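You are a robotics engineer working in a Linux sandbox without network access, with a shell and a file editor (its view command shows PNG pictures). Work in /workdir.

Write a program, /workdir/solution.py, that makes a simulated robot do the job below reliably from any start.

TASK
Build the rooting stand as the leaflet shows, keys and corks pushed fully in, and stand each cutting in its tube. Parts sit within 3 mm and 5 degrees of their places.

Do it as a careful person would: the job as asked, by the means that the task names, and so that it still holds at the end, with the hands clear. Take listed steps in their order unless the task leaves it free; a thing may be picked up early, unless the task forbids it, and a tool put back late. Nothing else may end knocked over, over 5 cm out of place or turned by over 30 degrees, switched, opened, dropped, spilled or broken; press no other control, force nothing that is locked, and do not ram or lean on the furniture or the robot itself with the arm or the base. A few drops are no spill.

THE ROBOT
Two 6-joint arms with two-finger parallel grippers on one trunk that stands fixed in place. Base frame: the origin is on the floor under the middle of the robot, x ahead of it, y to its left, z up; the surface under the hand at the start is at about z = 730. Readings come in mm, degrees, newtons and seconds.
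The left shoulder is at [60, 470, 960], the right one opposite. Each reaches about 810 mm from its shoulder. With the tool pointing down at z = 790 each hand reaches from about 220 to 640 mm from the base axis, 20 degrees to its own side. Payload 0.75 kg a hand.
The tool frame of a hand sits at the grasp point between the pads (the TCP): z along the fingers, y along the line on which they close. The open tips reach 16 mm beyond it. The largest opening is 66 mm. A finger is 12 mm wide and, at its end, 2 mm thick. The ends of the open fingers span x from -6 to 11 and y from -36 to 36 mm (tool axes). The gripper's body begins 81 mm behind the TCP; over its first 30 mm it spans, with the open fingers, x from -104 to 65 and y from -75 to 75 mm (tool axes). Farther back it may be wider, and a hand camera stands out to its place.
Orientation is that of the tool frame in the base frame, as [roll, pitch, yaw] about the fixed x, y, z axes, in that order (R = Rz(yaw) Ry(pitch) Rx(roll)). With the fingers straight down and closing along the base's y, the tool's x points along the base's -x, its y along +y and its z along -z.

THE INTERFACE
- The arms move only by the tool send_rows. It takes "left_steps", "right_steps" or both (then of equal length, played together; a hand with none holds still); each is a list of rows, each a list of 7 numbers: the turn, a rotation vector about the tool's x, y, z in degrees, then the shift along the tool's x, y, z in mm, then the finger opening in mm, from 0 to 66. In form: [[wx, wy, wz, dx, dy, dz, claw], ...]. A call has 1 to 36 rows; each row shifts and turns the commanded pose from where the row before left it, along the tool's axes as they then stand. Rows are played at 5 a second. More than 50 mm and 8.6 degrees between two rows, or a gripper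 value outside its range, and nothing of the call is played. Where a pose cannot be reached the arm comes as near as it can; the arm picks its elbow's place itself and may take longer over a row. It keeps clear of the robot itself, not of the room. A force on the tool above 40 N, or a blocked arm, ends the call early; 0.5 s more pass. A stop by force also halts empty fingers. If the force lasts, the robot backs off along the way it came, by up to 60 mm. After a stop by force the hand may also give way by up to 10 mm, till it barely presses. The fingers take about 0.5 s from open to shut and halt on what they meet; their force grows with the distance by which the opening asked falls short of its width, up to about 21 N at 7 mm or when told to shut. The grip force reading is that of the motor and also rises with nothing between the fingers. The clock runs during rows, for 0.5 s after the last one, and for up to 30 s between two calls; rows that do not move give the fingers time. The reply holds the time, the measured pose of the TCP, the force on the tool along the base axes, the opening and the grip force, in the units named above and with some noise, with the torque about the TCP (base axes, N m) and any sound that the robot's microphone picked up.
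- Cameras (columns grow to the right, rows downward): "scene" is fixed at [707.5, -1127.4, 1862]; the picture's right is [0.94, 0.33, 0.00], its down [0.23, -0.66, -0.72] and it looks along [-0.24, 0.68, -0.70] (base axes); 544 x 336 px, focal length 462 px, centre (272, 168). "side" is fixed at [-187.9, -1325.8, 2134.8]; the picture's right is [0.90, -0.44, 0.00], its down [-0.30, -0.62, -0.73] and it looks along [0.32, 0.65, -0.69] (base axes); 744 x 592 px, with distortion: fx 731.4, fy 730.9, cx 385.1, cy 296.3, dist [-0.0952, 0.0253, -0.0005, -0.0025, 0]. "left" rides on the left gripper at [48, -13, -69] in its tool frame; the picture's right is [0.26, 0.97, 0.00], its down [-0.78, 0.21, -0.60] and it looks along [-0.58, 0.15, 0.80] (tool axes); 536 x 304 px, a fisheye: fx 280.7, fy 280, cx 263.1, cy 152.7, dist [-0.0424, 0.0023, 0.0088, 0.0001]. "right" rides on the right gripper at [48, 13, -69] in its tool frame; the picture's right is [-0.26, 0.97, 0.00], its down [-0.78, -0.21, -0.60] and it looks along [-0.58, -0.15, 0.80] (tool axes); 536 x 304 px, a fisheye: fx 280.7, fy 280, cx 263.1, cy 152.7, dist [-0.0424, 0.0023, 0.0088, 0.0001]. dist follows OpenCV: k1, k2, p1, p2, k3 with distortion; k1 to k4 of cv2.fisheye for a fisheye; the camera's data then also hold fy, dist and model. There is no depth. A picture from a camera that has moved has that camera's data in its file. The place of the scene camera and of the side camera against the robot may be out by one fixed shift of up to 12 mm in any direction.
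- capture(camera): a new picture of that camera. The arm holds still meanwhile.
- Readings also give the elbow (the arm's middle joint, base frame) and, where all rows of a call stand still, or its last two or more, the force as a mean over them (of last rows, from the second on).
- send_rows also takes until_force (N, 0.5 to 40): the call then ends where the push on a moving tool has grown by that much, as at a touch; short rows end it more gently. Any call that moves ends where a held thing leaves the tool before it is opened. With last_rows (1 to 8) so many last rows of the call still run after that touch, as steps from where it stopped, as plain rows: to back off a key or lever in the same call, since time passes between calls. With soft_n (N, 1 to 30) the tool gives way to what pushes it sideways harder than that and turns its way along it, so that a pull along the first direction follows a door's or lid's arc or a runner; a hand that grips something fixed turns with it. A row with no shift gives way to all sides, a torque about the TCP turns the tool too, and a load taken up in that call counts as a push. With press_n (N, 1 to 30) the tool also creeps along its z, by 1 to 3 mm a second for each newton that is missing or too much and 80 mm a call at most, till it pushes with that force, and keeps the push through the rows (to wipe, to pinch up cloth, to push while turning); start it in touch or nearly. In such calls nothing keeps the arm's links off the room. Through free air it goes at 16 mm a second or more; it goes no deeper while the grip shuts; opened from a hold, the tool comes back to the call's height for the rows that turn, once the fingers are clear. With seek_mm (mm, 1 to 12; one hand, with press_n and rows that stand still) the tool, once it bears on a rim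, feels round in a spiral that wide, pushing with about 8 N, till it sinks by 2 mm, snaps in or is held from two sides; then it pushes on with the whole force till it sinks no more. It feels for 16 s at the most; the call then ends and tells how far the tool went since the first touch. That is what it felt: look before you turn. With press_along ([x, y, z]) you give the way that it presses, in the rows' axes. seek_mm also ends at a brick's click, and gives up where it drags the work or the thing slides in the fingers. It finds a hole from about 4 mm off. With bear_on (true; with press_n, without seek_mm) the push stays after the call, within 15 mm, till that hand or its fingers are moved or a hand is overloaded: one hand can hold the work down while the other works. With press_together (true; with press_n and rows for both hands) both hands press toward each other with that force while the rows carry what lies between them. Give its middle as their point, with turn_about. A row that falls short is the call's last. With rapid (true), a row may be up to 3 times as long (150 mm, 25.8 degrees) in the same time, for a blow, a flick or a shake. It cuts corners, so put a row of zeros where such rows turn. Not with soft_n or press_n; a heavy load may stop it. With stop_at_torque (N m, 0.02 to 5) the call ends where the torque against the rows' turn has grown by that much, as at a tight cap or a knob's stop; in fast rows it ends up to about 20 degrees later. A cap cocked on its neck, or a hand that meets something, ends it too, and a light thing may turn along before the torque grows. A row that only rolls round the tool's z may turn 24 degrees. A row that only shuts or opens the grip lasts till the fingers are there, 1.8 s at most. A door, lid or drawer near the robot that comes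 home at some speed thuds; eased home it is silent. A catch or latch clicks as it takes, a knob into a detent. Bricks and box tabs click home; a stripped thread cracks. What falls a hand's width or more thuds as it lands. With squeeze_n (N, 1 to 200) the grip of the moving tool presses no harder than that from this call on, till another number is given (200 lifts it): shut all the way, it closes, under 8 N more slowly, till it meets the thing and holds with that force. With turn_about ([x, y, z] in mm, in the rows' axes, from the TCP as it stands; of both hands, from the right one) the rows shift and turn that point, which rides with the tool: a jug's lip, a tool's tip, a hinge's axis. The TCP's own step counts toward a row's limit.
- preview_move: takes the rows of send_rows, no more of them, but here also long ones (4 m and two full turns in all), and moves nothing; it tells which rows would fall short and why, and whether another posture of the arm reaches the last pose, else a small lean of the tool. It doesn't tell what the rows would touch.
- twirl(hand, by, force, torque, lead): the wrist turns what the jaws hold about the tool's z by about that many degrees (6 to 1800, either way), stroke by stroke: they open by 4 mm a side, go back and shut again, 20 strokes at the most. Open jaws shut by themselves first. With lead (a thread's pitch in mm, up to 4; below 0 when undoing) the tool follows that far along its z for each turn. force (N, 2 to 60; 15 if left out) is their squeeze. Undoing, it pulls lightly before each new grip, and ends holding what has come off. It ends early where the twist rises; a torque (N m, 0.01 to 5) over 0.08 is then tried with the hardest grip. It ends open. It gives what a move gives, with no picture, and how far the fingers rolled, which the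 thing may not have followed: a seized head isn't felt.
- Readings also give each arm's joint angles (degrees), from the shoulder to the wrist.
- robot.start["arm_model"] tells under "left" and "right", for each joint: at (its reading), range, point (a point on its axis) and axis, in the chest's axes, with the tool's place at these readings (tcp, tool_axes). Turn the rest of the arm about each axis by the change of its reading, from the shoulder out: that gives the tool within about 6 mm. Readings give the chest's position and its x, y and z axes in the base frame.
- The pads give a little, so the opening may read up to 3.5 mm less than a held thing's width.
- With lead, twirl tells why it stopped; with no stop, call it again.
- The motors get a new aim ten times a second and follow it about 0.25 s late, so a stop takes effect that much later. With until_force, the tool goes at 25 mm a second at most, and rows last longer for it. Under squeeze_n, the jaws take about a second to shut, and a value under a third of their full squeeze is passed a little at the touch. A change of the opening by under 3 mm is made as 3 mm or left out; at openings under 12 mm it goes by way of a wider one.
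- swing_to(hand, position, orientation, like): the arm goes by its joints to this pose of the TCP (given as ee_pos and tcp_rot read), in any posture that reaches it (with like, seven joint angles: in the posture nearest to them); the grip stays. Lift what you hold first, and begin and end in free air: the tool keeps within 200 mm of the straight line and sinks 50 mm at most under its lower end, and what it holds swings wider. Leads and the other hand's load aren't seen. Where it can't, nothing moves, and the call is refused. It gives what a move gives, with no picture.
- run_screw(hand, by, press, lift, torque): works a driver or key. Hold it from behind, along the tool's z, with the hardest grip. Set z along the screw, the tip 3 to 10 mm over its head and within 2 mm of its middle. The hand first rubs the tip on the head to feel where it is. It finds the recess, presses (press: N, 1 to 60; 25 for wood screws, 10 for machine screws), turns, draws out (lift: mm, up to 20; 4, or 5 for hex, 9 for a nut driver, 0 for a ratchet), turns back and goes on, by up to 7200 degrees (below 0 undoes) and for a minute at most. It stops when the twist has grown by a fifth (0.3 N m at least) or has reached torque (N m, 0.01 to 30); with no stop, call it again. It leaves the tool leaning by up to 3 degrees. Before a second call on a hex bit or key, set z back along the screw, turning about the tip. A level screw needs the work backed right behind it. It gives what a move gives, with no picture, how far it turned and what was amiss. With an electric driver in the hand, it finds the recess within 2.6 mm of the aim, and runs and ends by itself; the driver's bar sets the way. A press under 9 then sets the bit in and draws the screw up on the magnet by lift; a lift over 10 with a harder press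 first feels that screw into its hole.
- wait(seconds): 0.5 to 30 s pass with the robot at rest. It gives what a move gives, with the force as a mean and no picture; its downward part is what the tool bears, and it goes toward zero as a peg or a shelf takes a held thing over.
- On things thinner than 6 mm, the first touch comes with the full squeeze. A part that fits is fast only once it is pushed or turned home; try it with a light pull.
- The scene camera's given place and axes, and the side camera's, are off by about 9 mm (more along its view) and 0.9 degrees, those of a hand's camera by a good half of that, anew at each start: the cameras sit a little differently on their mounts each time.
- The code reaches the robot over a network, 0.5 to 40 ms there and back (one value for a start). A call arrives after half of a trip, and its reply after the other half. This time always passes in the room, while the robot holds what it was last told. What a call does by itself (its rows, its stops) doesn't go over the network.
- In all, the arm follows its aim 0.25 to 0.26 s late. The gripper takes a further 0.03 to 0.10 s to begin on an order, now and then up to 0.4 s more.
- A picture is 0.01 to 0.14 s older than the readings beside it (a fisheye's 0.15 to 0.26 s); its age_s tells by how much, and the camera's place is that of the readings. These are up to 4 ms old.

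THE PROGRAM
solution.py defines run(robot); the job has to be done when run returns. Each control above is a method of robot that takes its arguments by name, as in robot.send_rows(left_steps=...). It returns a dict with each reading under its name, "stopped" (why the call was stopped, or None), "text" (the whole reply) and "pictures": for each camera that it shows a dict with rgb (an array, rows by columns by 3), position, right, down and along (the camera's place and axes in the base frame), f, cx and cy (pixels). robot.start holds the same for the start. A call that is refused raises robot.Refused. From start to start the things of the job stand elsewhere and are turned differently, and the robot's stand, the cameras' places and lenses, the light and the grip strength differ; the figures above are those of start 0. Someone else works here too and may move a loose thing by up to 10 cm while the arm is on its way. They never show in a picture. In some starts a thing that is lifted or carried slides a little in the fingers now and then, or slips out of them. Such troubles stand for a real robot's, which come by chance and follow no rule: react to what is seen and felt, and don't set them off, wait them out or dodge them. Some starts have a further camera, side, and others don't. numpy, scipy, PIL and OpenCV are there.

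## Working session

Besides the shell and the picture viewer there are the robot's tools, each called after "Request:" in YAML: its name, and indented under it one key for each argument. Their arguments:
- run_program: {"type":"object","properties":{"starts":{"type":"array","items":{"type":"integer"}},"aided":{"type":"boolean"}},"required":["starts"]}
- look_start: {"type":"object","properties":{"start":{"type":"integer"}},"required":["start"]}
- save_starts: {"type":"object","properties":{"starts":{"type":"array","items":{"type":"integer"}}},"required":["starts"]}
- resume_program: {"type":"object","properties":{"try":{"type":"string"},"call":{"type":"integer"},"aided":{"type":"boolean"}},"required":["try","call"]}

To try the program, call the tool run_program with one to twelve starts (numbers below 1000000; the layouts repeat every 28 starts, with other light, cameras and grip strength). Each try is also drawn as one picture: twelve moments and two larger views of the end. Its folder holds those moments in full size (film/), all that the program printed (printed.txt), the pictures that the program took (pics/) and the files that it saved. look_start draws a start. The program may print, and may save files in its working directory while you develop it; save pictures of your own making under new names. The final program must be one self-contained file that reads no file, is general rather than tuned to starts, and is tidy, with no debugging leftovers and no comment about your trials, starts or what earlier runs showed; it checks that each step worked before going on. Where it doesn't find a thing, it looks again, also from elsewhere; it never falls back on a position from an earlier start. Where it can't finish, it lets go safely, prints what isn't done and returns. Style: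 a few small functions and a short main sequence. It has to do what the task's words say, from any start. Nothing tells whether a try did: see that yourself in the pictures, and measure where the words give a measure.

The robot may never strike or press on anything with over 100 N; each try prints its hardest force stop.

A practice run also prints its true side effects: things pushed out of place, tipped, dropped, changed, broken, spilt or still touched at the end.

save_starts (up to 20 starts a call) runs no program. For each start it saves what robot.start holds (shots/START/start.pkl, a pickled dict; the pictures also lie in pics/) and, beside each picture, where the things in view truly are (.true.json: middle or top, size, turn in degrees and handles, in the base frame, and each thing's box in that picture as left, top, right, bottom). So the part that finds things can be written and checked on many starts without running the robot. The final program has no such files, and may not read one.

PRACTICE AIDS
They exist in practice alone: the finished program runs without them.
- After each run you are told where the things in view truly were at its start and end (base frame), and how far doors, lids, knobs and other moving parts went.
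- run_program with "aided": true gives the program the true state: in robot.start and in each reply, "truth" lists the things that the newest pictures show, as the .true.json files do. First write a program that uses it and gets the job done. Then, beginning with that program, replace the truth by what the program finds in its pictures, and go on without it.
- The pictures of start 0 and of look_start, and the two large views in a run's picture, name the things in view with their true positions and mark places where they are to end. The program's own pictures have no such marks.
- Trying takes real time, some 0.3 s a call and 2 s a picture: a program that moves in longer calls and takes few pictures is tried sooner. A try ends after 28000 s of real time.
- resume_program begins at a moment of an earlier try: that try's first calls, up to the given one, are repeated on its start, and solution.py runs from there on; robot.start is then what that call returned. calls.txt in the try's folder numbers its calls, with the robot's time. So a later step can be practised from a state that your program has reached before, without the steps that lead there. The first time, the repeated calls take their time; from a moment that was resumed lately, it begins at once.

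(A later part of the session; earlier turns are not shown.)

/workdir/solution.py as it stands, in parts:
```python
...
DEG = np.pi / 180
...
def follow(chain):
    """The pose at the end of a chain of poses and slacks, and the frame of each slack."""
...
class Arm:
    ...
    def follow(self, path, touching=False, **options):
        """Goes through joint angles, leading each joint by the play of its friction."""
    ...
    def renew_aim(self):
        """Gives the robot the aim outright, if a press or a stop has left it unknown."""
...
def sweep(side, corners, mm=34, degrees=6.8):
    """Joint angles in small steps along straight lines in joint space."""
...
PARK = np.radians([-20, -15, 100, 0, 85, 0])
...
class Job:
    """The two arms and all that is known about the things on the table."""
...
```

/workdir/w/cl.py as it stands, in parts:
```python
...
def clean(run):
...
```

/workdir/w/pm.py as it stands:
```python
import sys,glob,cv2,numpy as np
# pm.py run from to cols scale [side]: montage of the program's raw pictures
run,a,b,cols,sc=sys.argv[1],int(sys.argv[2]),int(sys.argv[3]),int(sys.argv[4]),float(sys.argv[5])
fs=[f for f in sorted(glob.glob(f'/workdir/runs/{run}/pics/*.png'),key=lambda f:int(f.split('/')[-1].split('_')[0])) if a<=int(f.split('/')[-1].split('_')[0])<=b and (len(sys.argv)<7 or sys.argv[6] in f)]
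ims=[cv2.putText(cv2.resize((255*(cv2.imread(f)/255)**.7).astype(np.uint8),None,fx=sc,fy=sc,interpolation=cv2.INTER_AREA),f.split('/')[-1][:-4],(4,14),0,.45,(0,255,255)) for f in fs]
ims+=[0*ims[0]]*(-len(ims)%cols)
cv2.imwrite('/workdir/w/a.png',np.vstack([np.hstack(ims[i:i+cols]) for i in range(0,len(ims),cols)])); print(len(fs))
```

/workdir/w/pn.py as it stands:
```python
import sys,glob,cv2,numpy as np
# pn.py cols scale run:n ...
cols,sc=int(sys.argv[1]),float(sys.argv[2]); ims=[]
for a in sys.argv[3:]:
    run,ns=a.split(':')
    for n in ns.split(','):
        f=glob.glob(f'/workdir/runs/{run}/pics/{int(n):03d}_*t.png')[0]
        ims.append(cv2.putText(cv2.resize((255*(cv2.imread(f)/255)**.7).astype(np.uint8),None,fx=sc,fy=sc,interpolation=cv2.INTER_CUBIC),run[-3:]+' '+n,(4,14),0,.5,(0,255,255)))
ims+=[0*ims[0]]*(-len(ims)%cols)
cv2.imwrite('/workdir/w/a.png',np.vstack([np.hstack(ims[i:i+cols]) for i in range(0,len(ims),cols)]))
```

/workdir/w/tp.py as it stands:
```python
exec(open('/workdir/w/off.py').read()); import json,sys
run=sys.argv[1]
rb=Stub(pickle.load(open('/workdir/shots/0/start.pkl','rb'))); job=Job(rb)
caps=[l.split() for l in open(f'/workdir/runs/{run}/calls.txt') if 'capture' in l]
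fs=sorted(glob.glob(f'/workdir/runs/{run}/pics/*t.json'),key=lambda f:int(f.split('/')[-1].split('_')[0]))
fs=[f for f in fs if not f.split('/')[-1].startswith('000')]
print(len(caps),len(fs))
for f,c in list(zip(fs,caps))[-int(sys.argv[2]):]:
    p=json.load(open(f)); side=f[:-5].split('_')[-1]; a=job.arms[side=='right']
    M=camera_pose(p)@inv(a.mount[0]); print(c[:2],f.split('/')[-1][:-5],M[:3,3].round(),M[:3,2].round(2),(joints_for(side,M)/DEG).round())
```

View /workdir/w/a.png

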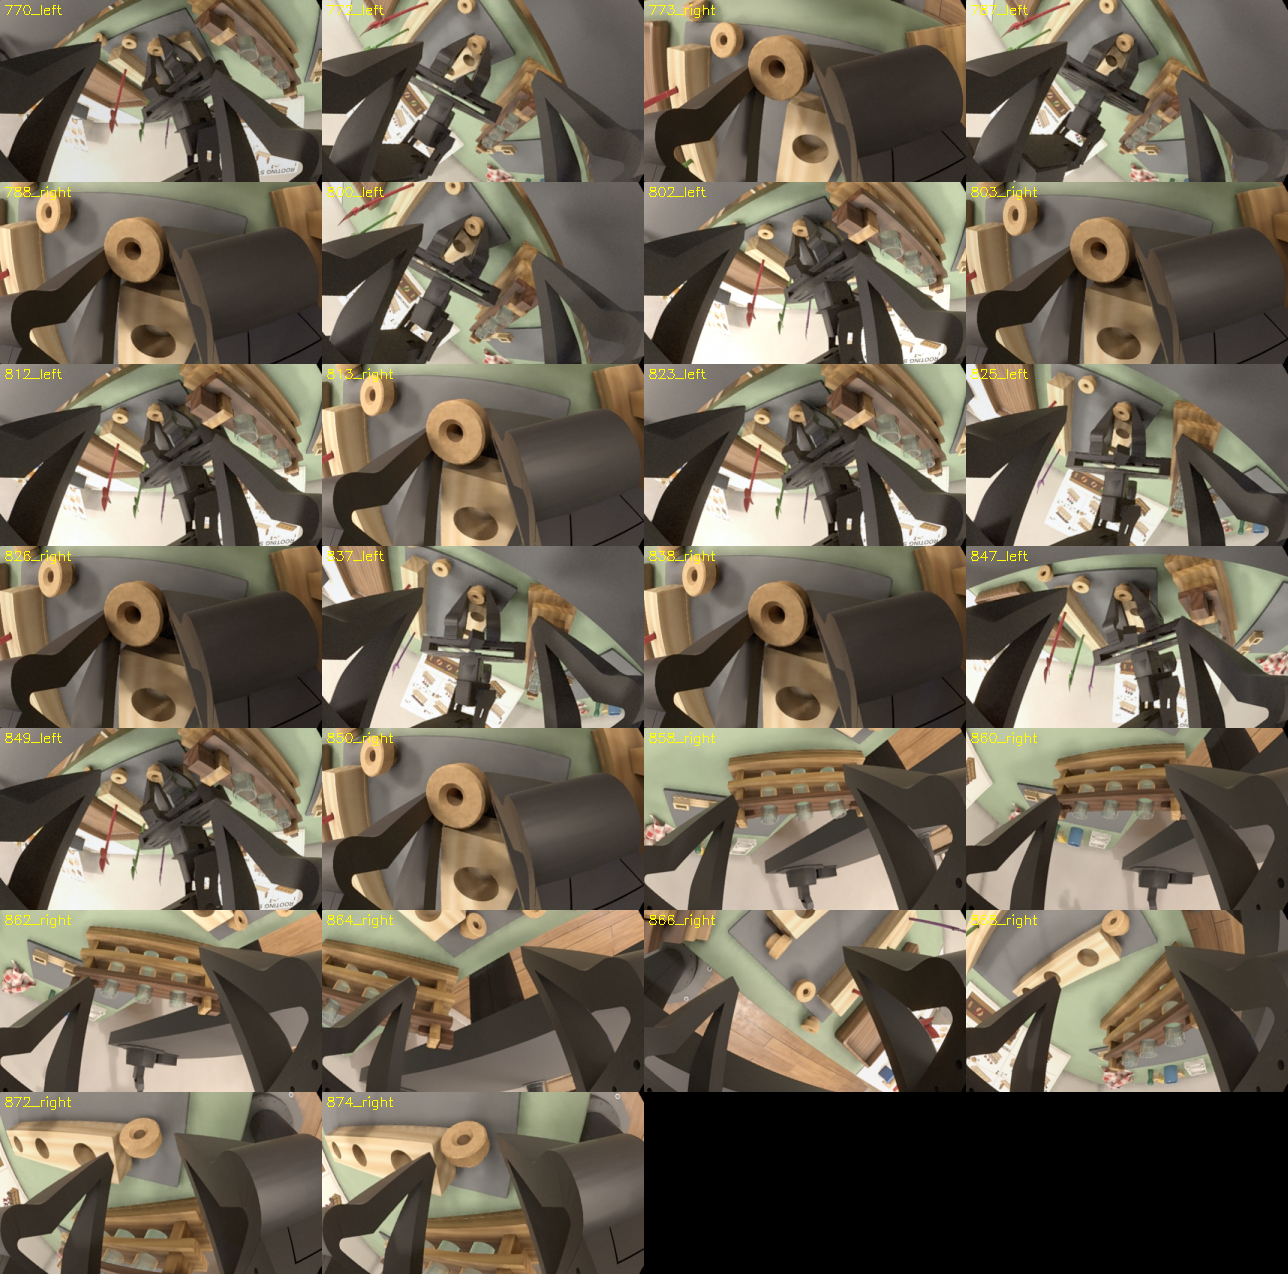

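```bash
cd /workdir; python3 w/tp.py 031_start221 135 | head -12; python3 w/pm.py 031_start221 685 765 4 .6; cp w/a.png w/b.png; python3 w/pn.py 4 .6 031_start221:1041,1043,1045,1049,1051,1071,1073,1095,1114,1116,1136,1157,1159,1148,1150,1152; cat src/b_parts.py | head -150
```

```text
311 311
['615', '1144.9'] 668_right [ 337. -117.  812.] [-0.42 -0.25 -0.87] [48. 50. 64.  8. 94. 79.]
['617', '1147.5'] 670_right [ 284. -134.  822.] [ 0.27  0.09 -0.96] [ 62.  18. 117. -20.  34.  78.]
['619', '1152.7'] 672_right [ 343. -137.  809.] [-0.47 -0.07 -0.88] [ 43.  44.  75.  16.  85. -57.]
['622', '1158.7'] 675_right [ 323. -126.  791.] [-0.27 -0.21 -0.94] [51. 42. 80.  5. 77. 19.]
['624', '1160.0'] 677_right [ 317. -128.  773.] [-0.28 -0.21 -0.94] [51. 44. 82.  5. 74. 19.]
['630', '1173.9'] 683_left [414. 164. 898.] [-0.4  -0.88 -0.25] [-17.  39.  95. -74.  85.  14.]
['632', '1180.7'] 685_left [478. 107. 931.] [-0.51 -0.48 -0.71] [-27.  57.  33. -43. 104. 164.]
['633', '1180.8'] 686_right [380.  38. 862.] [ 0.12  0.29 -0.95] [ 57.  44.  63.   4.  56. 155.]
['644', '1196.5'] 698_left [478. 107. 930.] [-0.51 -0.48 -0.72] [-27.  57.  32. -43. 104. 164.]
['645', '1196.6'] 699_right [380.  38. 840.] [ 0.08  0.25 -0.96] [ 56.  48.  59.   5.  59. 155.]
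['656', '1212.7'] 710_left [443. 137. 925.] [-0.29 -0.64 -0.71] [-25.  32.  81. -47.  74. 166.]
17


# ---------------------------------------------------------------- parts

SOCKETS = (-52, 0, 52)
MORTISES = (-95, 95)
FINGER = [np.r_[box(-.5, 9.6, -.6, .2, 13, 13), box(-16, 18, 3.4, 20.5, -31.4, -31.4)],
          np.r_[box(-16, 18, 3.4, 20.5, -31.4, -31.4), box(-27, 29, 3.4, 27, -61, -51)]]


def finger_pieces(opening):
    """Corners of both fingertips, then of both fingers' roots, in the tool's frame."""
    return [(piece + [0, opening / 2, 0]) * [1, side, 1] for piece in FINGER for side in (1, -1)]


def plate(width, height, slot, depth):
    sockets = [turned((max(height - 12, 0), 13.4), (height, 13.4)) + [x, 0, 0] for x in SOCKETS]
    slots = [box(x - 6.45, x + 6.45, -slot / 2, slot / 2, height - depth, height) for x in MORTISES]
    return Solid([box(-115, 115, -width / 2, width / 2, 0, height)], sockets + slots)


class Kind:
    """What like parts share. A part's origin is the middle of its foot, as it stands when fitted."""

    def __init__(self, name, colour, solid, symmetry=1, lies=(), falls=(), bulk=None, hull=None, mark=None, fixture=False):
        self.name, self.colour, self.solid, self.bulk = name, colour, solid, bulk or solid
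        self.glass, self.symmetries = colour == "glass", circle(symmetry)
        corners = solid.corners if mark is None else mark
        self.middle, self.extent = (corners.min(0) + corners.max(0)) / 2, np.ptp(corners, axis=0)
        self.size = norm(self.extent)
        self.hull = hull or Solid([corners], step=self.size / 30)
        self.all_rests = np.array([turn(*np.radians(r)) for r in ((0, 0, 0), *lies, *falls)])
        self.rests = self.all_rests[:1 + len(lies)]
        self.headings = spin(2, np.array([-.2, 0, .2])) if fixture else circle(24)
        self.perch = (0, 0) if fixture else (12, 12) if bulk else (0, 14)

    def allow_falls(self):
        """From now on, such parts are also looked for as they may lie after a fall; a rail may hang high on the uprights."""
        self.rests, self.perch = self.all_rests, (0, 110 if self in RAILS else 14)

    def tilts(self, poses):
        """About which axes such a part may be turned: what stands on its foot stands level."""
        free = (poses[..., 2, 2] < .999) | (self is KEY)
        return np.stack([free, free, free | True], -1)


BASE = Kind("base", "wood", plate(76, 20, 26.7, 15), 2)
ASKEW = [(roll, pitch, 0) for roll in (3, 14, 24, 32) for pitch in (-7, 0, 7)]
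WIDE_RAIL = Kind("wide rail", "wood", plate(54, 10, 38.7, 10), 2, falls=ASKEW)
NARROW_RAIL = Kind("narrow rail", "dark wood", plate(44, 10, 26.7, 10), 2, falls=ASKEW)
RAILS = (WIDE_RAIL, NARROW_RAIL)
UPRIGHT = Kind("upright", "wood", Solid(
    [squared((0, 4.5, 11.5), (2, 6, 13), (98.8, 6, 13), (100.8, 4.4, 11.4)), box(-6, 6, -26, 26, 14.4, 36.4),
     box(-6, 6, -19, 19, 30, 69)], [box(-6, 6, -5.55, 5.55, 80, 91.1)]), 2, falls=[(0, 90, 0)])
KEY = Kind("key", "brown", Solid(
    [box(-22.3, -5.8, -6.8, 6.8, 0, 21.8), np.r_[box(-7, 20.8, -5, 5, 0, 9.9), box(22.3, 22.3, -3.5, 3.5, 1.3, 8.5)]]),
    1, [(90, 0, 0), (-90, 0, 0)], [(0, -90, 0), (180, -15, 0)])
TUBE = Kind("tube", "glass", Solid([turned((0, 9), (5, 12.8), (100, 12.8))], [turned((-2000, 9), (100, 11.3))]),
            24, [(0, 55, 0), (0, 89, 0)])
END_FOR_END = shift(z=100) @ turn(x=np.pi)
CORK = Kind("cork", "wood", Solid(
    [turned((0, 8.9), (10.6, 10.8)), turned((10.3, 14.4), (21, 14.4))], [turned((18.6, 4), (21, 6.3))]),
    24, [(0, 62, 0)], [(180, 0, 0)])
STEM = turned((0, 2.8), (142, 2.8))
LEAVES = squared((126, 4, 1), (142, 24, 2), (172, 4, 2))
CROWN = squared((127, 4, 3), (140, 25, 5), (158, 27, 5), (175, 10, 4))
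CUTTINGS = [Kind(f"{c} cutting", c, Solid([STEM]), 2, (), [(90, 0, 0)], Solid([STEM, CROWN]), Solid([STEM, LEAVES]), LEAVES)
            for c in ("green", "purple", "red")]
BARE_STEM = Solid([turned((112, 2.8), (136, 2.8))], step=1.5)
MAT = box(-164, 164, -106, 106, 0, 8)
LEFT_MAT = Kind("mat with the holder", "mat", Solid(
    [box(-164, 164, -107.5, 107.5, 0, 8), box(6, 138, -95, -63, 7, 13)]
    + [box(x - 19.5, x + 19.5, -91.7, -66.3, 12, 27) for x in (28, 116)]), mark=MAT, fixture=True)
RIGHT_MAT = Kind("mat with the racks", "mat", Solid(
    [box(-164.5, 164.5, -104.5, 104.5, 0, 8), box(-119.4, 80.6, 47.4, 91.4, 7, 34), box(-139, 139, -84.5, -48.3, 7, 44.5)],
    [turned((12, 13.4), (34, 13.4)) + [x - 19.4, 69.4, 0] for x in (-68, 0, 68)]), mark=MAT, fixture=True)
TRAY = Kind("tray", "brown", Solid([box(-150, 150, -110, 110, 0, 38)]), fixture=True)
SHEET = pose((0, 30 * DEG, 0), (0, 0, 2))
LEAFLET = Kind("leaflet", "brown", Solid([np.r_[apply(SHEET, box(0, 1, -210, 210, 0, 297)), box(0, 150, -210, 210, 0, 0)]]),
               mark=apply(SHEET, box(0, 1, -190, -11, 17, 77)), fixture=True)
GAP = Kind("gap before the table", "", Solid([box(-140, 0, y, y + 100, -2, -1) for y in range(-500, 600, 100)], step=10))
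CLUTTER = Kind("other things", "", Solid([box(x, x + 110, 140, 300, 0, 60) for x in range(-190, 250, 110)], step=10))

# Where a part may be pinched: the point, the degrees from its y at which the fingers close, and the width there.
PINCHES = {
    BASE: [((x, 25.7, 17), 0, 24.6) for x in SOCKETS] + [((26, 0, 17), 90, 25.2)],
    UPRIGHT: [((0, 0, 58), 0, 38), ((0, 0, 58), 90, 12)],
    **{kind: [((0, 0, 7), 0, 2 * half), *(((x, 0, 7), 90, 25.2) for x in (-26, 26)), ((0, half / 2 + 6.7, 7), 0, half - 13.4)]
       for kind, half in zip(RAILS, (27, 22))},
    KEY: [((-14, 0, 14), 0, 13.6), ((-14, 0, 19), 90, 16.5)],
    TUBE: [((0, 0, z), 0, 25.6) for z in (89, 55, 10)],
    CORK: [((0, 0, 16.5), 0, 28.6)],
    **{kind: [((0, y, 104), angle, 5.6) for y, angle in ((0, 90), (2.5, 90), (-2.5, 90), (0, 70), (0, 110), (0, 50), (0, 130))]
       for kind in CUTTINGS}}

# How a part may be put down on the way: its turns about x and y on the table, and holes in the racks.
SET_DOWN = {KEY: [(0, 0), (25, 0), (-25, 0), (90, 0), (-90, 0)], TUBE: [(0, 90), (0, 72)],
            CORK: [(0, 0), (0, 62)]}
RACK_HOLES = {TUBE: [(x - 19.4, 69.4, 12) for x in (-68, 0, 68)],
              **{kind: [(x, -66.4, 12) for x in (-98, 0, 98)] for kind in CUTTINGS}}


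class Part:
    """A thing that lies loose, or that is carried by an arm or by another part."""

    def __init__(self, kind, M, holder=None):
        self.kind, self.match, self.likeness, self.score = kind, 0, 0, 0
        self.give, self.origin, self.misses, self.right_way = 0, None, [], 0
        self.put(M, holder)

    def put(self, M, holder=None, mm=(4, 4, 2), degrees=(1, 1, 4), pivot=None):
        """Sets the pose, and how far it may be out along and about the pivot's axes."""
        pivot = shift(*apply(M, self.kind.middle)) if pivot is None else pivot
        self.holder, self.slack = holder, Slack(mm, degrees)
        self.links = [inv(holder.pose) @ pivot if holder else pivot, self.slack, inv(pivot) @ M]

    def chain_in(self, view):
        if self.holder is view.arm:
            return view.hand_chain + self.links
        return self.chain

    def pose_in(self, view):
        return follow(self.chain_in(view))[0]

    @property
    def chain(self):
        return (self.holder.chain if self.holder else []) + self.links

    @property
    def pose(self):
        return follow(self.chain)[0]

    @property
    def middle(self):
        return apply(self.pose, self.kind.middle)

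    @property
    def seen(self):
        """Whether the pictures of the last fit bear this pose out."""
        return self.score > (.6 if self.kind in CUTTINGS else .8 if self.kind is CORK else .74) and self.likeness > .12

    def nearest(self, M):
        """Of the poses that look like this one, the one that the part has to turn least for."""
        return min(M @ self.kind.symmetries, key=lambda like: norm(rotvec(inv(self.pose) @ like)))

    def covers(self, point):
        return self.kind.hull.distance(apply(inv(self.pose), point)) < 6
```

View /workdir/w/b.png

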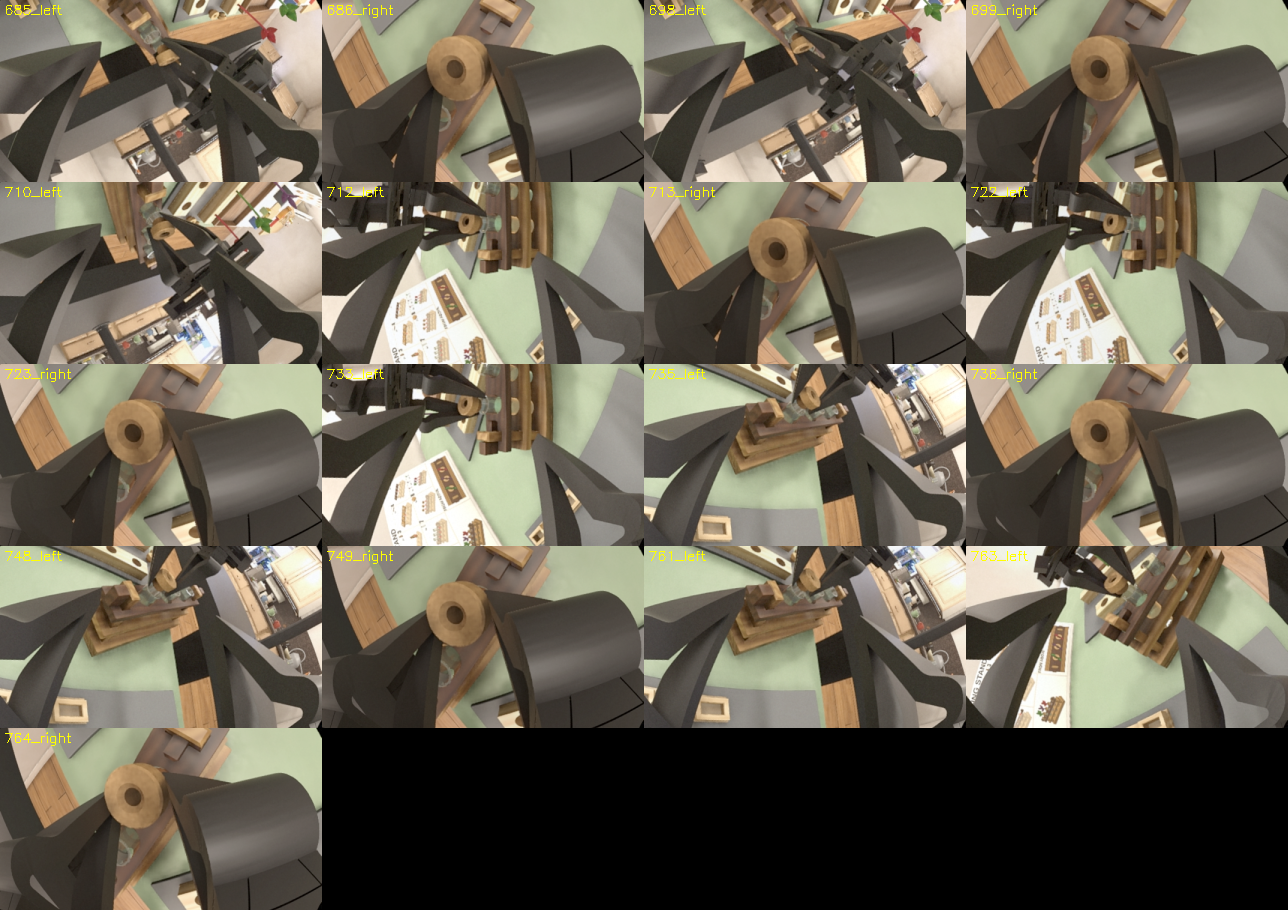

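View /workdir/w/a.png

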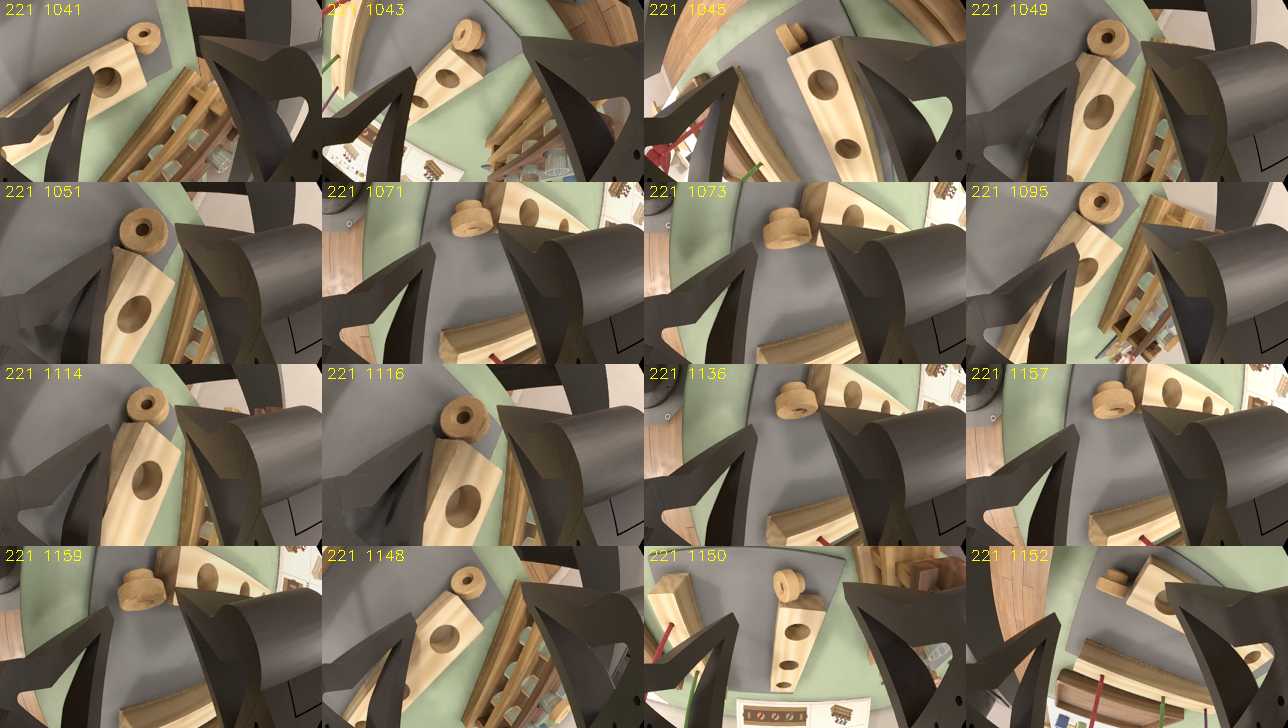

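```bash
cd /workdir; cat src/e_find.py; python3 w/pn.py 2 1.2 031_start221:675,677,683,686,712,713 
```

```text
# ---------------------------------------------------------------- finding things

RANDOM = np.random.default_rng(0)


def likeness(kind, poses, masks, blur=0):
    """For each pose, how much more of the kind's colour lies inside its outline than around it.

    With a blur, it also counts how well the outline runs along the pictures' edges.
    """
    hull, sums, along = kind.hull, np.zeros((3, 2, len(poses))), 0
    fraction = np.arange(len(hull.P)) * .618 % 1
    for view, mask in masks.items():
        a, b = hull.facing(apply(inv(poses), [view.eye])[:, 0])
        rim = np.flatnonzero(a * b < 0)
        which, edge = np.divmod(rim, len(hull.P))
        outward = unit(abs(b.flat[rim])[:, None] * hull.N1[edge] + abs(a.flat[rim])[:, None] * hull.N2[edge])
        P, t = hull.P[edge], fraction[edge, None]
        points = [P + (hull.piece_middle[edge] - P) * (.05 + .7 * t * t), P + outward * (1 + 9 * t * t), P, P + hull.D[edge]]
        pixels = view.project(np.einsum("nij,knj->kni", poses[which, :3, :3], points[:4 if blur else 2]) + poses[which, :3, 3])
        if blur:
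            along += np.bincount(which, view.runs_along(*pixels[2:], blur), len(poses))
        seen = sample(mask, pixels[:2]) * min(1, 250 / norm(poses[:, :3, 3].mean(0) - view.eye))
        for i, values in enumerate((seen * sample(view.shade(kind.colour), pixels[:2]) / 255, seen, 0 * seen + 1)):
            sums[i] += [np.bincount(which, v, len(poses)) for v in values]
    inside, around = sums[0] / (sums[1] + .08 * sums[2] + 1)
    return inside - around + 2.5 * along / (sums[2, 0] + 1)


def resting(kind, turns, middles):
    """Poses with these turns and middles, lifted or lowered to lie on the table or a little above it."""
    poses = turns.copy()
    poses[:, :3, 3] = middles - apply(turns, [kind.middle])[:, 0]
    foot = apply(poses, kind.solid.corners)[..., 2].min(1)
    poses[:, 2, 3] += np.clip(foot, *np.add(TABLE, kind.perch)) - foot
    return poses


def blobs(kind, views, masks, area, count):
    """The places where all views show a patch of the kind's colour."""
    x, y = np.meshgrid(np.arange(*area[:2], 4.), np.arange(*area[2:], 4.))
    width = np.median(kind.extent) / 4
    heights = resting(kind, kind.rests, np.zeros(3))[:, 2] @ [*kind.middle, 1]
    found = []
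    for z in np.unique((heights[:, None] // 6) * 6 + 3 + np.arange(min(np.ptp(kind.perch) // 2, 7), np.ptp(kind.perch) + 1, 24)):
        pixels = [v.project(np.dstack([x, y, z + 0 * x])) for v in views]
        seen = np.array([sample(m, p) for m, p in zip(masks.values(), pixels)], float)
        share = sum(sample(v.shade(kind.colour), p) * s for v, p, s in zip(views, pixels, seen))
        share /= seen.sum(0) + .08 * len(views)
        patch = cv2.GaussianBlur(share, (0, 0), width / 4) - cv2.GaussianBlur(share, (0, 0), width)
        peaks = patch >= cv2.dilate(patch, np.ones((7, 7)))
        found += zip(patch[peaks], x[peaks], y[peaks], itertools.repeat(z))
    places = []
    for _, *place in sorted(found, reverse=True):
        if len(places) < count and all(norm(np.subtract(place, p)) > 25 for p in places):
            places.append(np.array(place))
    return places


def scatter(kind, poses, step, count):
    """The poses, each with random neighbours that are off by about this share of the kind's size."""
    poses = poses.repeat(count, 0)
    steps = RANDOM.normal(size=(len(poses), 6)) * step * (np.arange(len(poses)) % count > 0)[:, None]
    turns = np.tile(np.eye(4), (len(poses), 1, 1))
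    turns[:, :3, :3] = Rotation.from_rotvec(steps[:, 3:] * kind.tilts(poses) * 1.5).as_matrix() @ poses[:, :3, :3]
    middles = kind.middle + steps[:, None, :3] * (kind.extent + kind.size / 5)
    return resting(kind, turns, apply(poses, middles)[:, 0])


def climb(kind, turns, place, masks, steps, by_edges=False):
    """The likeliest pose near these turns and this place, by ever smaller random steps, with its likeness."""
    poses = scatter(kind, resting(kind, turns, place), 1.5 * steps[0], 1 + int(1200 * steps[0]) // len(turns))
    for step in steps:
        blur = by_edges * (5 if step > .04 else 3)
        best = np.argsort(-likeness(kind, poses, masks, blur))[:2 + int(step * 50)]
        poses = scatter(kind, poses[best], step, 12)
    scores = likeness(kind, poses, masks, blur)
    return scores.max(), poses[scores.argmax()]


def best_views(views, place, count=8):
    """The nearest views that show this place."""
    around = place + box(-20, 20, -20, 20, -5, 15)
    return sorted(views, key=lambda v: norm(v.eye - place) / (sample(v.free, v.project(around)).mean() + .01))[:count]


def search(kind, views, known, area, count=1, sure=True):
    """Parts of this kind in the area that no known part accounts for, the likeliest first."""
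    masks = {v: v.unexplained([] if kind in CUTTINGS else known, kind.glass) for v in views}
    guesses = []
    for place in blobs(kind, views, masks, area, 3 * count + 3):
        near = {v: masks[v] for v in best_views(views, place)}
        turns = (kind.headings[:, None] @ kind.rests).reshape(-1, 4, 4)
        guesses.append((*climb(kind, turns, place, near, (.1, .08, .06, .04)), near))
    found = []
    for score, M, near in sorted(guesses, key=lambda g: -g[0]):
        middle = apply(M, kind.middle)
        if len(found) < count and score > .1 and not any(p.covers(middle) for p in found):
            starts = [headings @ rest for rest in kind.rests for headings in np.array_split(kind.headings, 2)]
            poses = [climb(kind, turns, middle, near, np.geomspace(.08, .015, 7), sure)[1] for turns in starts]
            part = max((refit(kind, M, near, known) for M in poses), key=lambda p: p.score if sure else p.match + p.likeness)
            if (part.seen or not sure) and not any(p.covers(part.middle) for p in found):
                found.append(part)
    return found


def refit(kind, M, masks, known):
    """The part whose edges fit best near this pose, with a score for how well the pictures bear it out."""
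    part = Part(kind, M)
    part.put(M, mm=4, degrees=kind.tilts(M) * 8 + (2 if kind in CUTTINGS else .05))
    part.match = adjust(list(masks), [part], [part.slack], known, np.geomspace(3, 1, 9))
    part.likeness = likeness(kind, part.pose[None], masks)[0]
    edges = {v: seen_edges(v, part, [part, *known]) for v in masks}
    along = sum(len(P) * alignment(v, P, D, part.pose[None], 1.5)[0] for v, (P, D) in edges.items() if len(P))
    part.score = 1.3 * along / (10 + sum(len(P) for P, _ in edges.values())) + (part.match + part.likeness) / 2
    return part


def alignment(view, points, directions, poses, blur):
    """For each pose, how well these edges run along those of the picture."""
    pixels, next_pixels = (view.project(apply(poses, P)) for P in (points, points + .2 * directions))
    return view.runs_along(pixels, next_pixels, blur).sum(1) / (sample(view.free, pixels).sum(1) + .3 * len(points) + 1e-9)


def slips(group, views, frame, spread, others):
    """Some moves in the plane of the frame's x and y after which these parts' edges lie well in the pictures."""
    outlines = {}
    for view in views:
        edges = [(inv(frame) @ part.pose, *seen_edges(view, part, others)) for part in group]
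        P = np.concatenate([apply(M, P) for M, P, _ in edges])
        D = np.concatenate([D @ M[:3, :3].T for M, _, D in edges])
        if len(P) > 10:
            outlines[view] = P[::1 + len(P) // 150], D[::1 + len(P) // 150]
    for share in (.3, .6, 1, 2) if outlines else ():
        best = np.zeros((1, 3))
        for step, blur, count in ((share, 5, 700), (.25, 3, 30), (.12, 3, 30), (.06, 1.5, 30)):
            best = (best[:8, None] + RANDOM.normal(size=(count, 3)) * step).reshape(-1, 3)
            moves = spin(2, best[:, 2] * spread[2] * DEG)
            moves[:, :2, 3] = best[:, :2] * spread[:2]
            scores = np.mean([alignment(v, *outline, frame @ moves, blur) for v, outline in outlines.items()], 0)
            order = np.argsort(.008 * (best ** 2).sum(1) - scores)
            best = best[order]
        yield frame @ moves[order[0]] @ inv(frame), .01 + .008 * (best[0] ** 2).sum()


def track(group, views, others, frame, spread, mm, degrees, enough):
    """Fits the group's first part anew, with what it carries. Unless it matches well enough, it may have slipped."""
    part, before, fits = group[0], group[0].pose, []
    slacks = [*(p.slack for p in group[1:]), *(v.hand_slack for v in views[:-1])]

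    def restore(M, values):
        part.put(M, part.holder)
        for slack, x in zip(slacks, values):
            slack.x = x
        for view in views:
            view.update()

    values = [s.x for s in slacks]
    for move, doubt in itertools.chain([(np.eye(4), 0)], slips(group, views, frame, spread, others)):
        part.put(move @ before, part.holder, mm, degrees, move @ frame)
        match = adjust(views, group, [part.slack, *slacks], others, np.geomspace(4, 1, 9))
        fits.append((match - doubt, part.pose, [s.x for s in slacks]))
        restore(before, values)
        if match > enough:
            break
    part.match, *best = max(fits, key=lambda fit: fit[0])
    restore(*best)


def shows(part, place, views):
    """Whether the pictures show that a part is there in the stand, and not just edges like its own."""
    masks = {v: v.free for v in views}
    if part.kind in CUTTINGS:
        stem = Kind("stem", part.kind.colour, BARE_STEM, hull=BARE_STEM)
        return likeness(stem, place @ np.array([shift(x - 4, y - 4) for x, y in np.ndindex(9, 9)]), masks).max() > .15
    if part.kind is CORK:
        return likeness(CORK, part.pose[None], masks)[0] > .12
    return part.match > (.65 if part.kind is KEY else .6)


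def closed_look(end, view):
    """How much this end of a tube looks closed: seen from the side, a thin dark line runs across the glass there."""
    eye = apply(inv(end), view.eye)
    y, z = np.meshgrid(np.linspace(-7, 7, 9), np.arange(-4, 7, .5))
    points = np.dstack([np.sign(eye[2]) * np.sqrt(144 - y * y), y, z])
    pixels = view.project(apply(end @ turn(z=np.arctan2(eye[1], eye[0])), points))
    steps = np.median(np.diff(np.log(sample(view.rgb, pixels) + 10), axis=0), 1)
    steps -= np.median(steps, 0)
    line = np.mean(abs(steps).sum(0) - abs(steps.sum(0)))
    return np.clip(line - .1, -.15, .15) * np.interp(unit(eye)[2], (-.5, -.25, .3, .6), (0, 1, 1, 0)) * sample(view.free, pixels).min()


def learn_colours(arm, views):
    """Finds the table's tone in the arm's camera: the commonest of the greenest pixels."""
    tones = np.concatenate([v.tones()[v.free > 0][::20] for v in views])
    greenness = -tones[:, :2].sum(1)
    arm.table_tone = np.median(tones[abs(greenness - np.percentile(greenness, 90)) < .06], 0)


def fit_fingers(arm, views):
    """Finds where the camera sits on the hand from the fingers in its pictures."""
    fingers = [Part(Kind("finger", "black", Solid([tip])), arm.pose, arm) for tip in finger_pieces(views[0].opening)[:2]]
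    adjust(views, fingers, arm.mount[1:], reaches=np.geomspace(25, 3, 12), roughly=True)
    adjust(views, fingers, arm.mount[1:], reaches=np.geomspace(3, 1, 6))
    arm.mount[1].keep(.3, .4)
    for view in views:
        view.mask_fingers()


def level(part, height, mm=6, degrees=3):
    """Takes the part as standing level at this height over the table."""
    M = part.pose
    flat = pose((0, 0, np.arctan2(M[1, 0], M[0, 0])), (*M[:2, 3], TABLE + height))
    part.put(flat, mm=(mm, mm, .2), degrees=(.02, .02, degrees))
    return part


def table_edge(views):
    """The x at which the table begins."""
    x, y = np.meshgrid(np.arange(180., 360), np.arange(-400., 450, 10))
    pixels = [v.project(np.dstack([x, y, TABLE + 0 * x])) for v in views]
    votes = sum(sample(v.free, p) * (sample(np.maximum(v.shade("table"), v.shade("grey")), p) - 128.) for v, p in zip(views, pixels))
    return np.percentile(x[0, np.cumsum(votes, 1).argmin(1)], 30)


def calibrate(arms, views):
    """Finds the joints' offsets and the cameras' places from the large flat things, and gives those things."""
    def likeliest(kind, known, area):
        found = search(kind, views, known, area, sure=False)
        if not found:
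            raise Failed(f"the {kind.name} isn't to be seen")
        return found[0]

    for arm in arms:
        own = [v for v in views if v.arm is arm]
        learn_colours(arm, own)
        fit_fingers(arm, own)
    slacks = [s for arm in arms for s in (*arm.offsets, arm.mount[1])]
    parts = [level(likeliest(BASE, [], (280, 680, -160, 260)), 0, 15, 6)]
    adjust(views, parts, slacks + [parts[0].slack], reaches=np.geomspace(20, 3, 15), roughly=True)
    adjust(views, parts, slacks + [parts[0].slack], reaches=np.geomspace(4, 1.5, 9))
    y = parts[0].middle[1]
    for kind, height, area in ((WIDE_RAIL, 8, (300, 680, y + 60, 560)), (NARROW_RAIL, 8, (300, 680, y + 60, 560)),
                               (LEFT_MAT, 0, (300, 680, y + 60, 560)), (RIGHT_MAT, 0, (300, 680, -440, y - 60))):
        parts.append(level(likeliest(kind, parts, area), height))
    slacks += [p.slack for p in parts]
    adjust(views, parts, slacks, reaches=np.geomspace(10, 3, 6), roughly=True)
    adjust(views, parts, slacks, reaches=np.geomspace(4, 1.5, 9))
    adjust(views, parts, slacks + [v.hand_slack for v in views], reaches=(1.5, 1, 1, 1, 1, 1))
    if min(adjust(views, [part], [part.slack], parts, (1,)) for part in parts) < .55:
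        raise Failed("the pictures of the table don't fit together")
    return parts
```

Request:
save_starts:
  starts: [221,222]

```text
shots/221: start.pkl, pics/000_scene.true.json, pics/000_right.true.json, pics/000_left.true.json, pics/000_side.true.json
shots/222: start.pkl, pics/000_scene.true.json, pics/000_right.true.json, pics/000_left.true.json, pics/000_side.true.json
```

View /workdir/w/a.png

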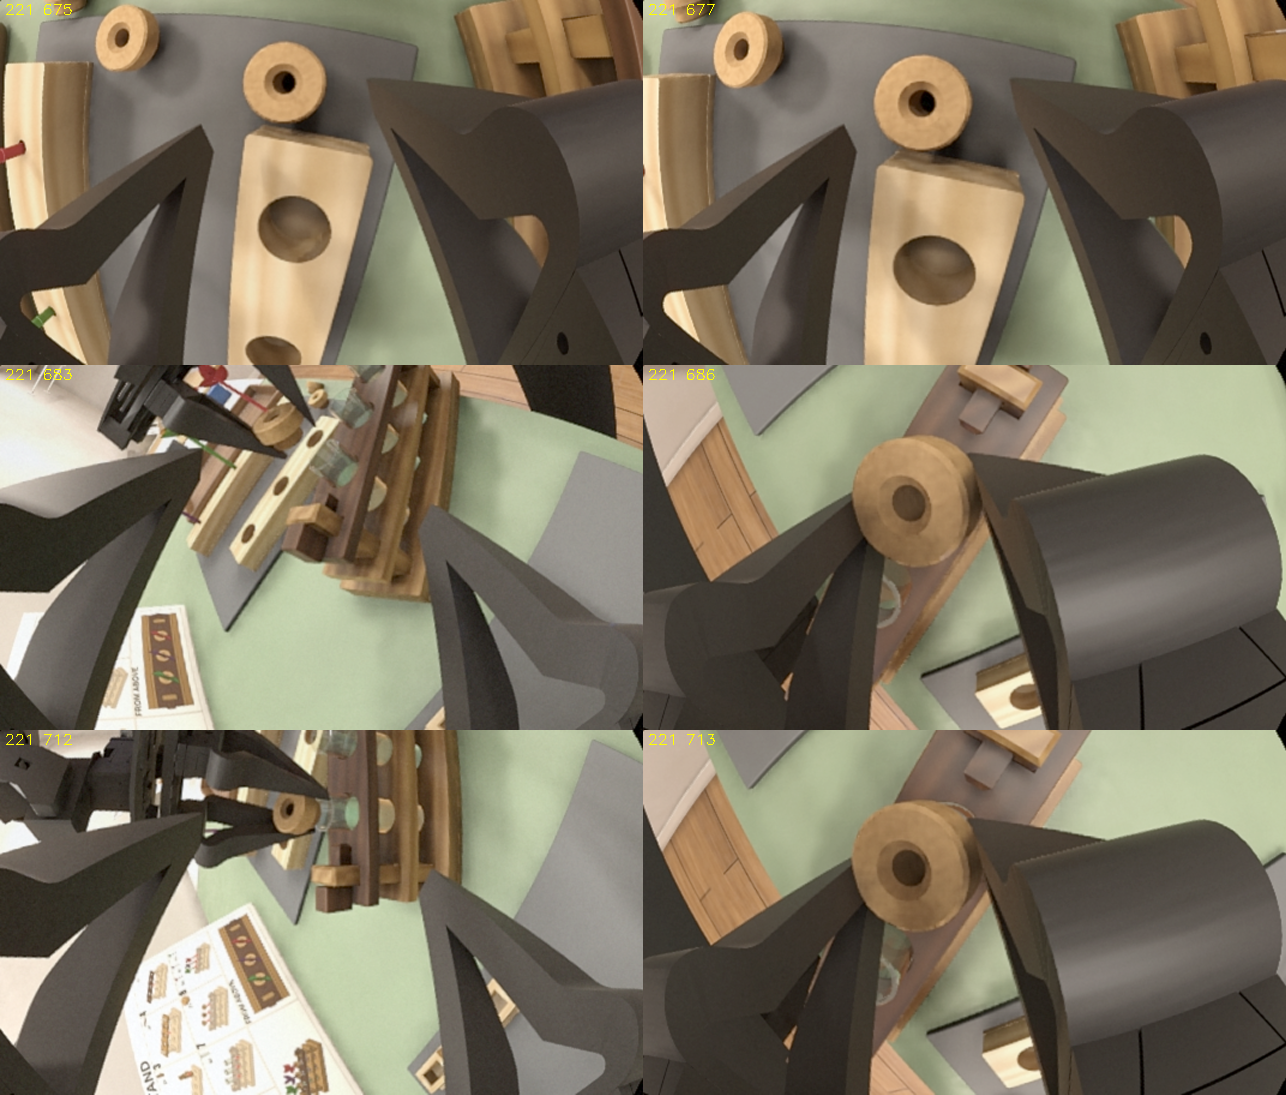

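```bash
cd /workdir; cat w/c12.py; cat w/build.py; cat > w/x_probe.py <<'E'


def run(robot):
    print("START", robot.start["text"])
    job = Job(robot)
    arm = job.arms[1]
    print("joints by pose", (arm.reading / DEG).round(1), "posture", arm.posture)
    send, swing = robot.send_rows, robot.swing_to

    class Spy:
        Refused = robot.Refused
        def send_rows(self, **k):
            r = send(**k); print("ROWS", len(k["right_steps"]), np.round(k["right_steps"][0], 1), r["stopped"], r["text"]); return r
        def swing_to(self, **k):
            try:
                r = swing(**k)
            except robot.Refused as e:
                print("REFUSED", e); raise
            print("SWING", k, r["text"]); return r
    arm.robot = Spy()
    arm.opening = 0
    arm.aim_known = False
    for i in range(2):
        arm.renew_aim()
        arm.follow(sweep("right", [arm.joints, PARK]))
    arm.renew_aim()
E
python3 w/build.py w/x_probe.py; tail -5 solution.py; (nohup python3 -c "
exec(open('/workdir/w/cl.py').read())
clean('031_start221')" > /tmp/c221.log 2>&1 &)
```

```text
exec(open('/workdir/w/c11.py').read())
K=WIDE_RAIL; K.allow_falls()
def f(job,views):
    x,y,_=job.base.middle; return max(search(K,views,job.parts,(x-35,x+35,y-35,y+35)),key=lambda p:p.score,default=Part(K,np.eye(4)))
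trial(f,3)
job,view,parts=clean('026_start168'); job.parts+=parts[2:]
for ns in((202,204,207),(223,225,227),(245,247,249)):
  for reach in(35,35,140):
    x,y=470,354; t=time.process_time()
    for p in search(K,[view(n) for n in ns],job.parts,(x-reach,x+reach,y-reach,y+reach)): print(ns,p.middle,p.pose[:2,2]/DEG,f'{p.score:.2f} {time.process_time()-t:.1f}')
import sys,glob
def source(files=None): return ''.join(open(f).read() for f in sorted(glob.glob('/workdir/src/*.py')) if not files or f.split('/')[-1][0] in files)
if __name__=='__main__':
    open('/workdir/solution.py','w').write(source()+''.join('\n\n'+open(f).read() for f in sys.argv[1:]))
    arm.aim_known = False
    for i in range(2):
        arm.renew_aim()
        arm.follow(sweep("right", [arm.joints, PARK]))
    arm.renew_aim()
```

Request:
resume_program:
  try: "031_start222"
  call: 705
  aided: true

```text
start 222: the program crashed; ended at 1268 s after 0 calls; force stops 0; side effects: rooting cork1 is still touched; picture: runs/033_start222/film.png
truly, at the start (base frame, mm): stand base middle [475.0, 77.0, 740.0], turned -6.0 degrees; stand upright middle [468.0, 202.0, 794.0], turned -90.0 degrees; tenon key middle [378.0, 177.0, 749.0], turned -160.0 degrees; stand upright middle [556.0, 202.0, 794.0], turned -90.0 degrees; tenon key middle [274.0, 205.0, 749.0], turned 163.0 degrees; wide rail middle [470.0, 354.0, 743.0], turned 0.0 degrees; narrow rail middle [470.0, 274.0, 743.0], turned 0.0 degrees; rooting tube middle [339.0, -83.0, 780.0], turned 60.0 degrees; green cutting middle [437.0, -269.0, 830.0], turned -30.0 degrees; rooting tube middle [258.0, -217.0, 780.0], turned -118.0 degrees; purple cutting middle [538.0, -265.0, 832.0], turned -30.0 degrees; rooting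 tube middle [421.0, -194.0, 788.0], turned 11.0 degrees; red cutting middle [337.0, -267.0, 829.0], turned -30.0 degrees; cork collar middle [552.0, -163.0, 748.0], turned -129.0 degrees; cork collar middle [263.0, -266.0, 740.0], turned 3.0 degrees; cork collar middle [369.0, -194.0, 748.0], turned 4.0 degrees
truly, at the end (base frame, mm): stand base middle [348.0, 18.0, 740.0], turned 30.0 degrees; stand upright middle [430.0, 66.0, 787.0], turned 30.0 degrees; tenon key middle [264.0, -28.0, 827.0], turned 30.0 degrees; stand upright middle [265.0, -28.0, 787.0], turned -150.0 degrees; tenon key middle [431.0, 67.0, 827.0], turned -150.0 degrees; wide rail middle [348.0, 19.0, 777.0], turned 30.0 degrees; narrow rail middle [348.0, 19.0, 811.0], turned 30.0 degrees; rooting tube middle [348.0, 18.0, 786.0], turned 136.0 degrees; green cutting middle [437.0, -269.0, 830.0], turned -30.0 degrees; rooting tube middle [303.0, -7.0, 786.0], turned 153.0 degrees; purple cutting middle [538.0, -265.0, 832.0], turned -30.0 degrees; rooting tube middle [393.0, 44.0, 786.0], turned -115.0 degrees; red cutting middle [340.0, -269.0, 829.0], turned -30.0 degrees; cork collar middle [393.0, 44.0, 837.0], turned -31.0 degrees; cork collar middle [88.0, -300.0, 1355.0], turned -127.0 degrees; cork collar middle [347.0, 18.0, 838.0], turned 102.0 degrees
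START time_s: 1267.6
left_ee_pos: [346.9, 574.5, 1095.9]
left_tcp_rot: [-178.9, 10.4, -159.5]
left_contact_force: [1.6, 0.1, -0.1]
left_torque: [0.05, 0.01, 0.05]
left_gripper_width: 17.2
left_gripper_force: 0.0
left_joint angles: [-20.8, -16.8, 0.0, 101.4, 1.2, 85.0, -0.5]
left_elbow: [31.9, 459.9, 1264.0]
right_ee_pos: [83.3, -311.9, 1363.9]
right_tcp_rot: [-129.6, -28.3, 12.2]
right_contact_force: [-0.6, -0.4, -9.6]
right_torque: [0.24, -0.02, 0.02]
right_gripper_width: 27.5
right_gripper_force: 33.1
right_joint angles: [59.9, -43.1, 0.0, 74.4, 17.3, 94.4, -135.7]
right_elbow: [-21.2, -610.1, 1220.0]
right joints allow a turn about the tool's z of: [310.0, -40.0]
chest position: [0.1, 0.1, 960.1]
chest axes: [[1.0, 0.0, 0.0], [0.0, 1.0, 0.0], [0.0, 0.0, 1.0]]
Traceback (most recent call last):
  File "solution.py", line 1791, in run
    job = Job(robot)
  File "solution.py", line 1223, in __init__
    self.arms = [Arm(robot, side, self.sounds) for side in SHOULDERS]
                 ~~~^^^^^^^^^^^^^^^^^^^^^^^^^^
  File "solution.py", line 571, in __init__
    self.mount = [inv(self.read_pose(robot.start)) @ camera_pose(robot.start["pictures"][side]), Slack(5, .4)]
                                                                 ~~~~~~~~~~~~~~~~~~~~~~~^^^^^^
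KeyError: 'left'
```

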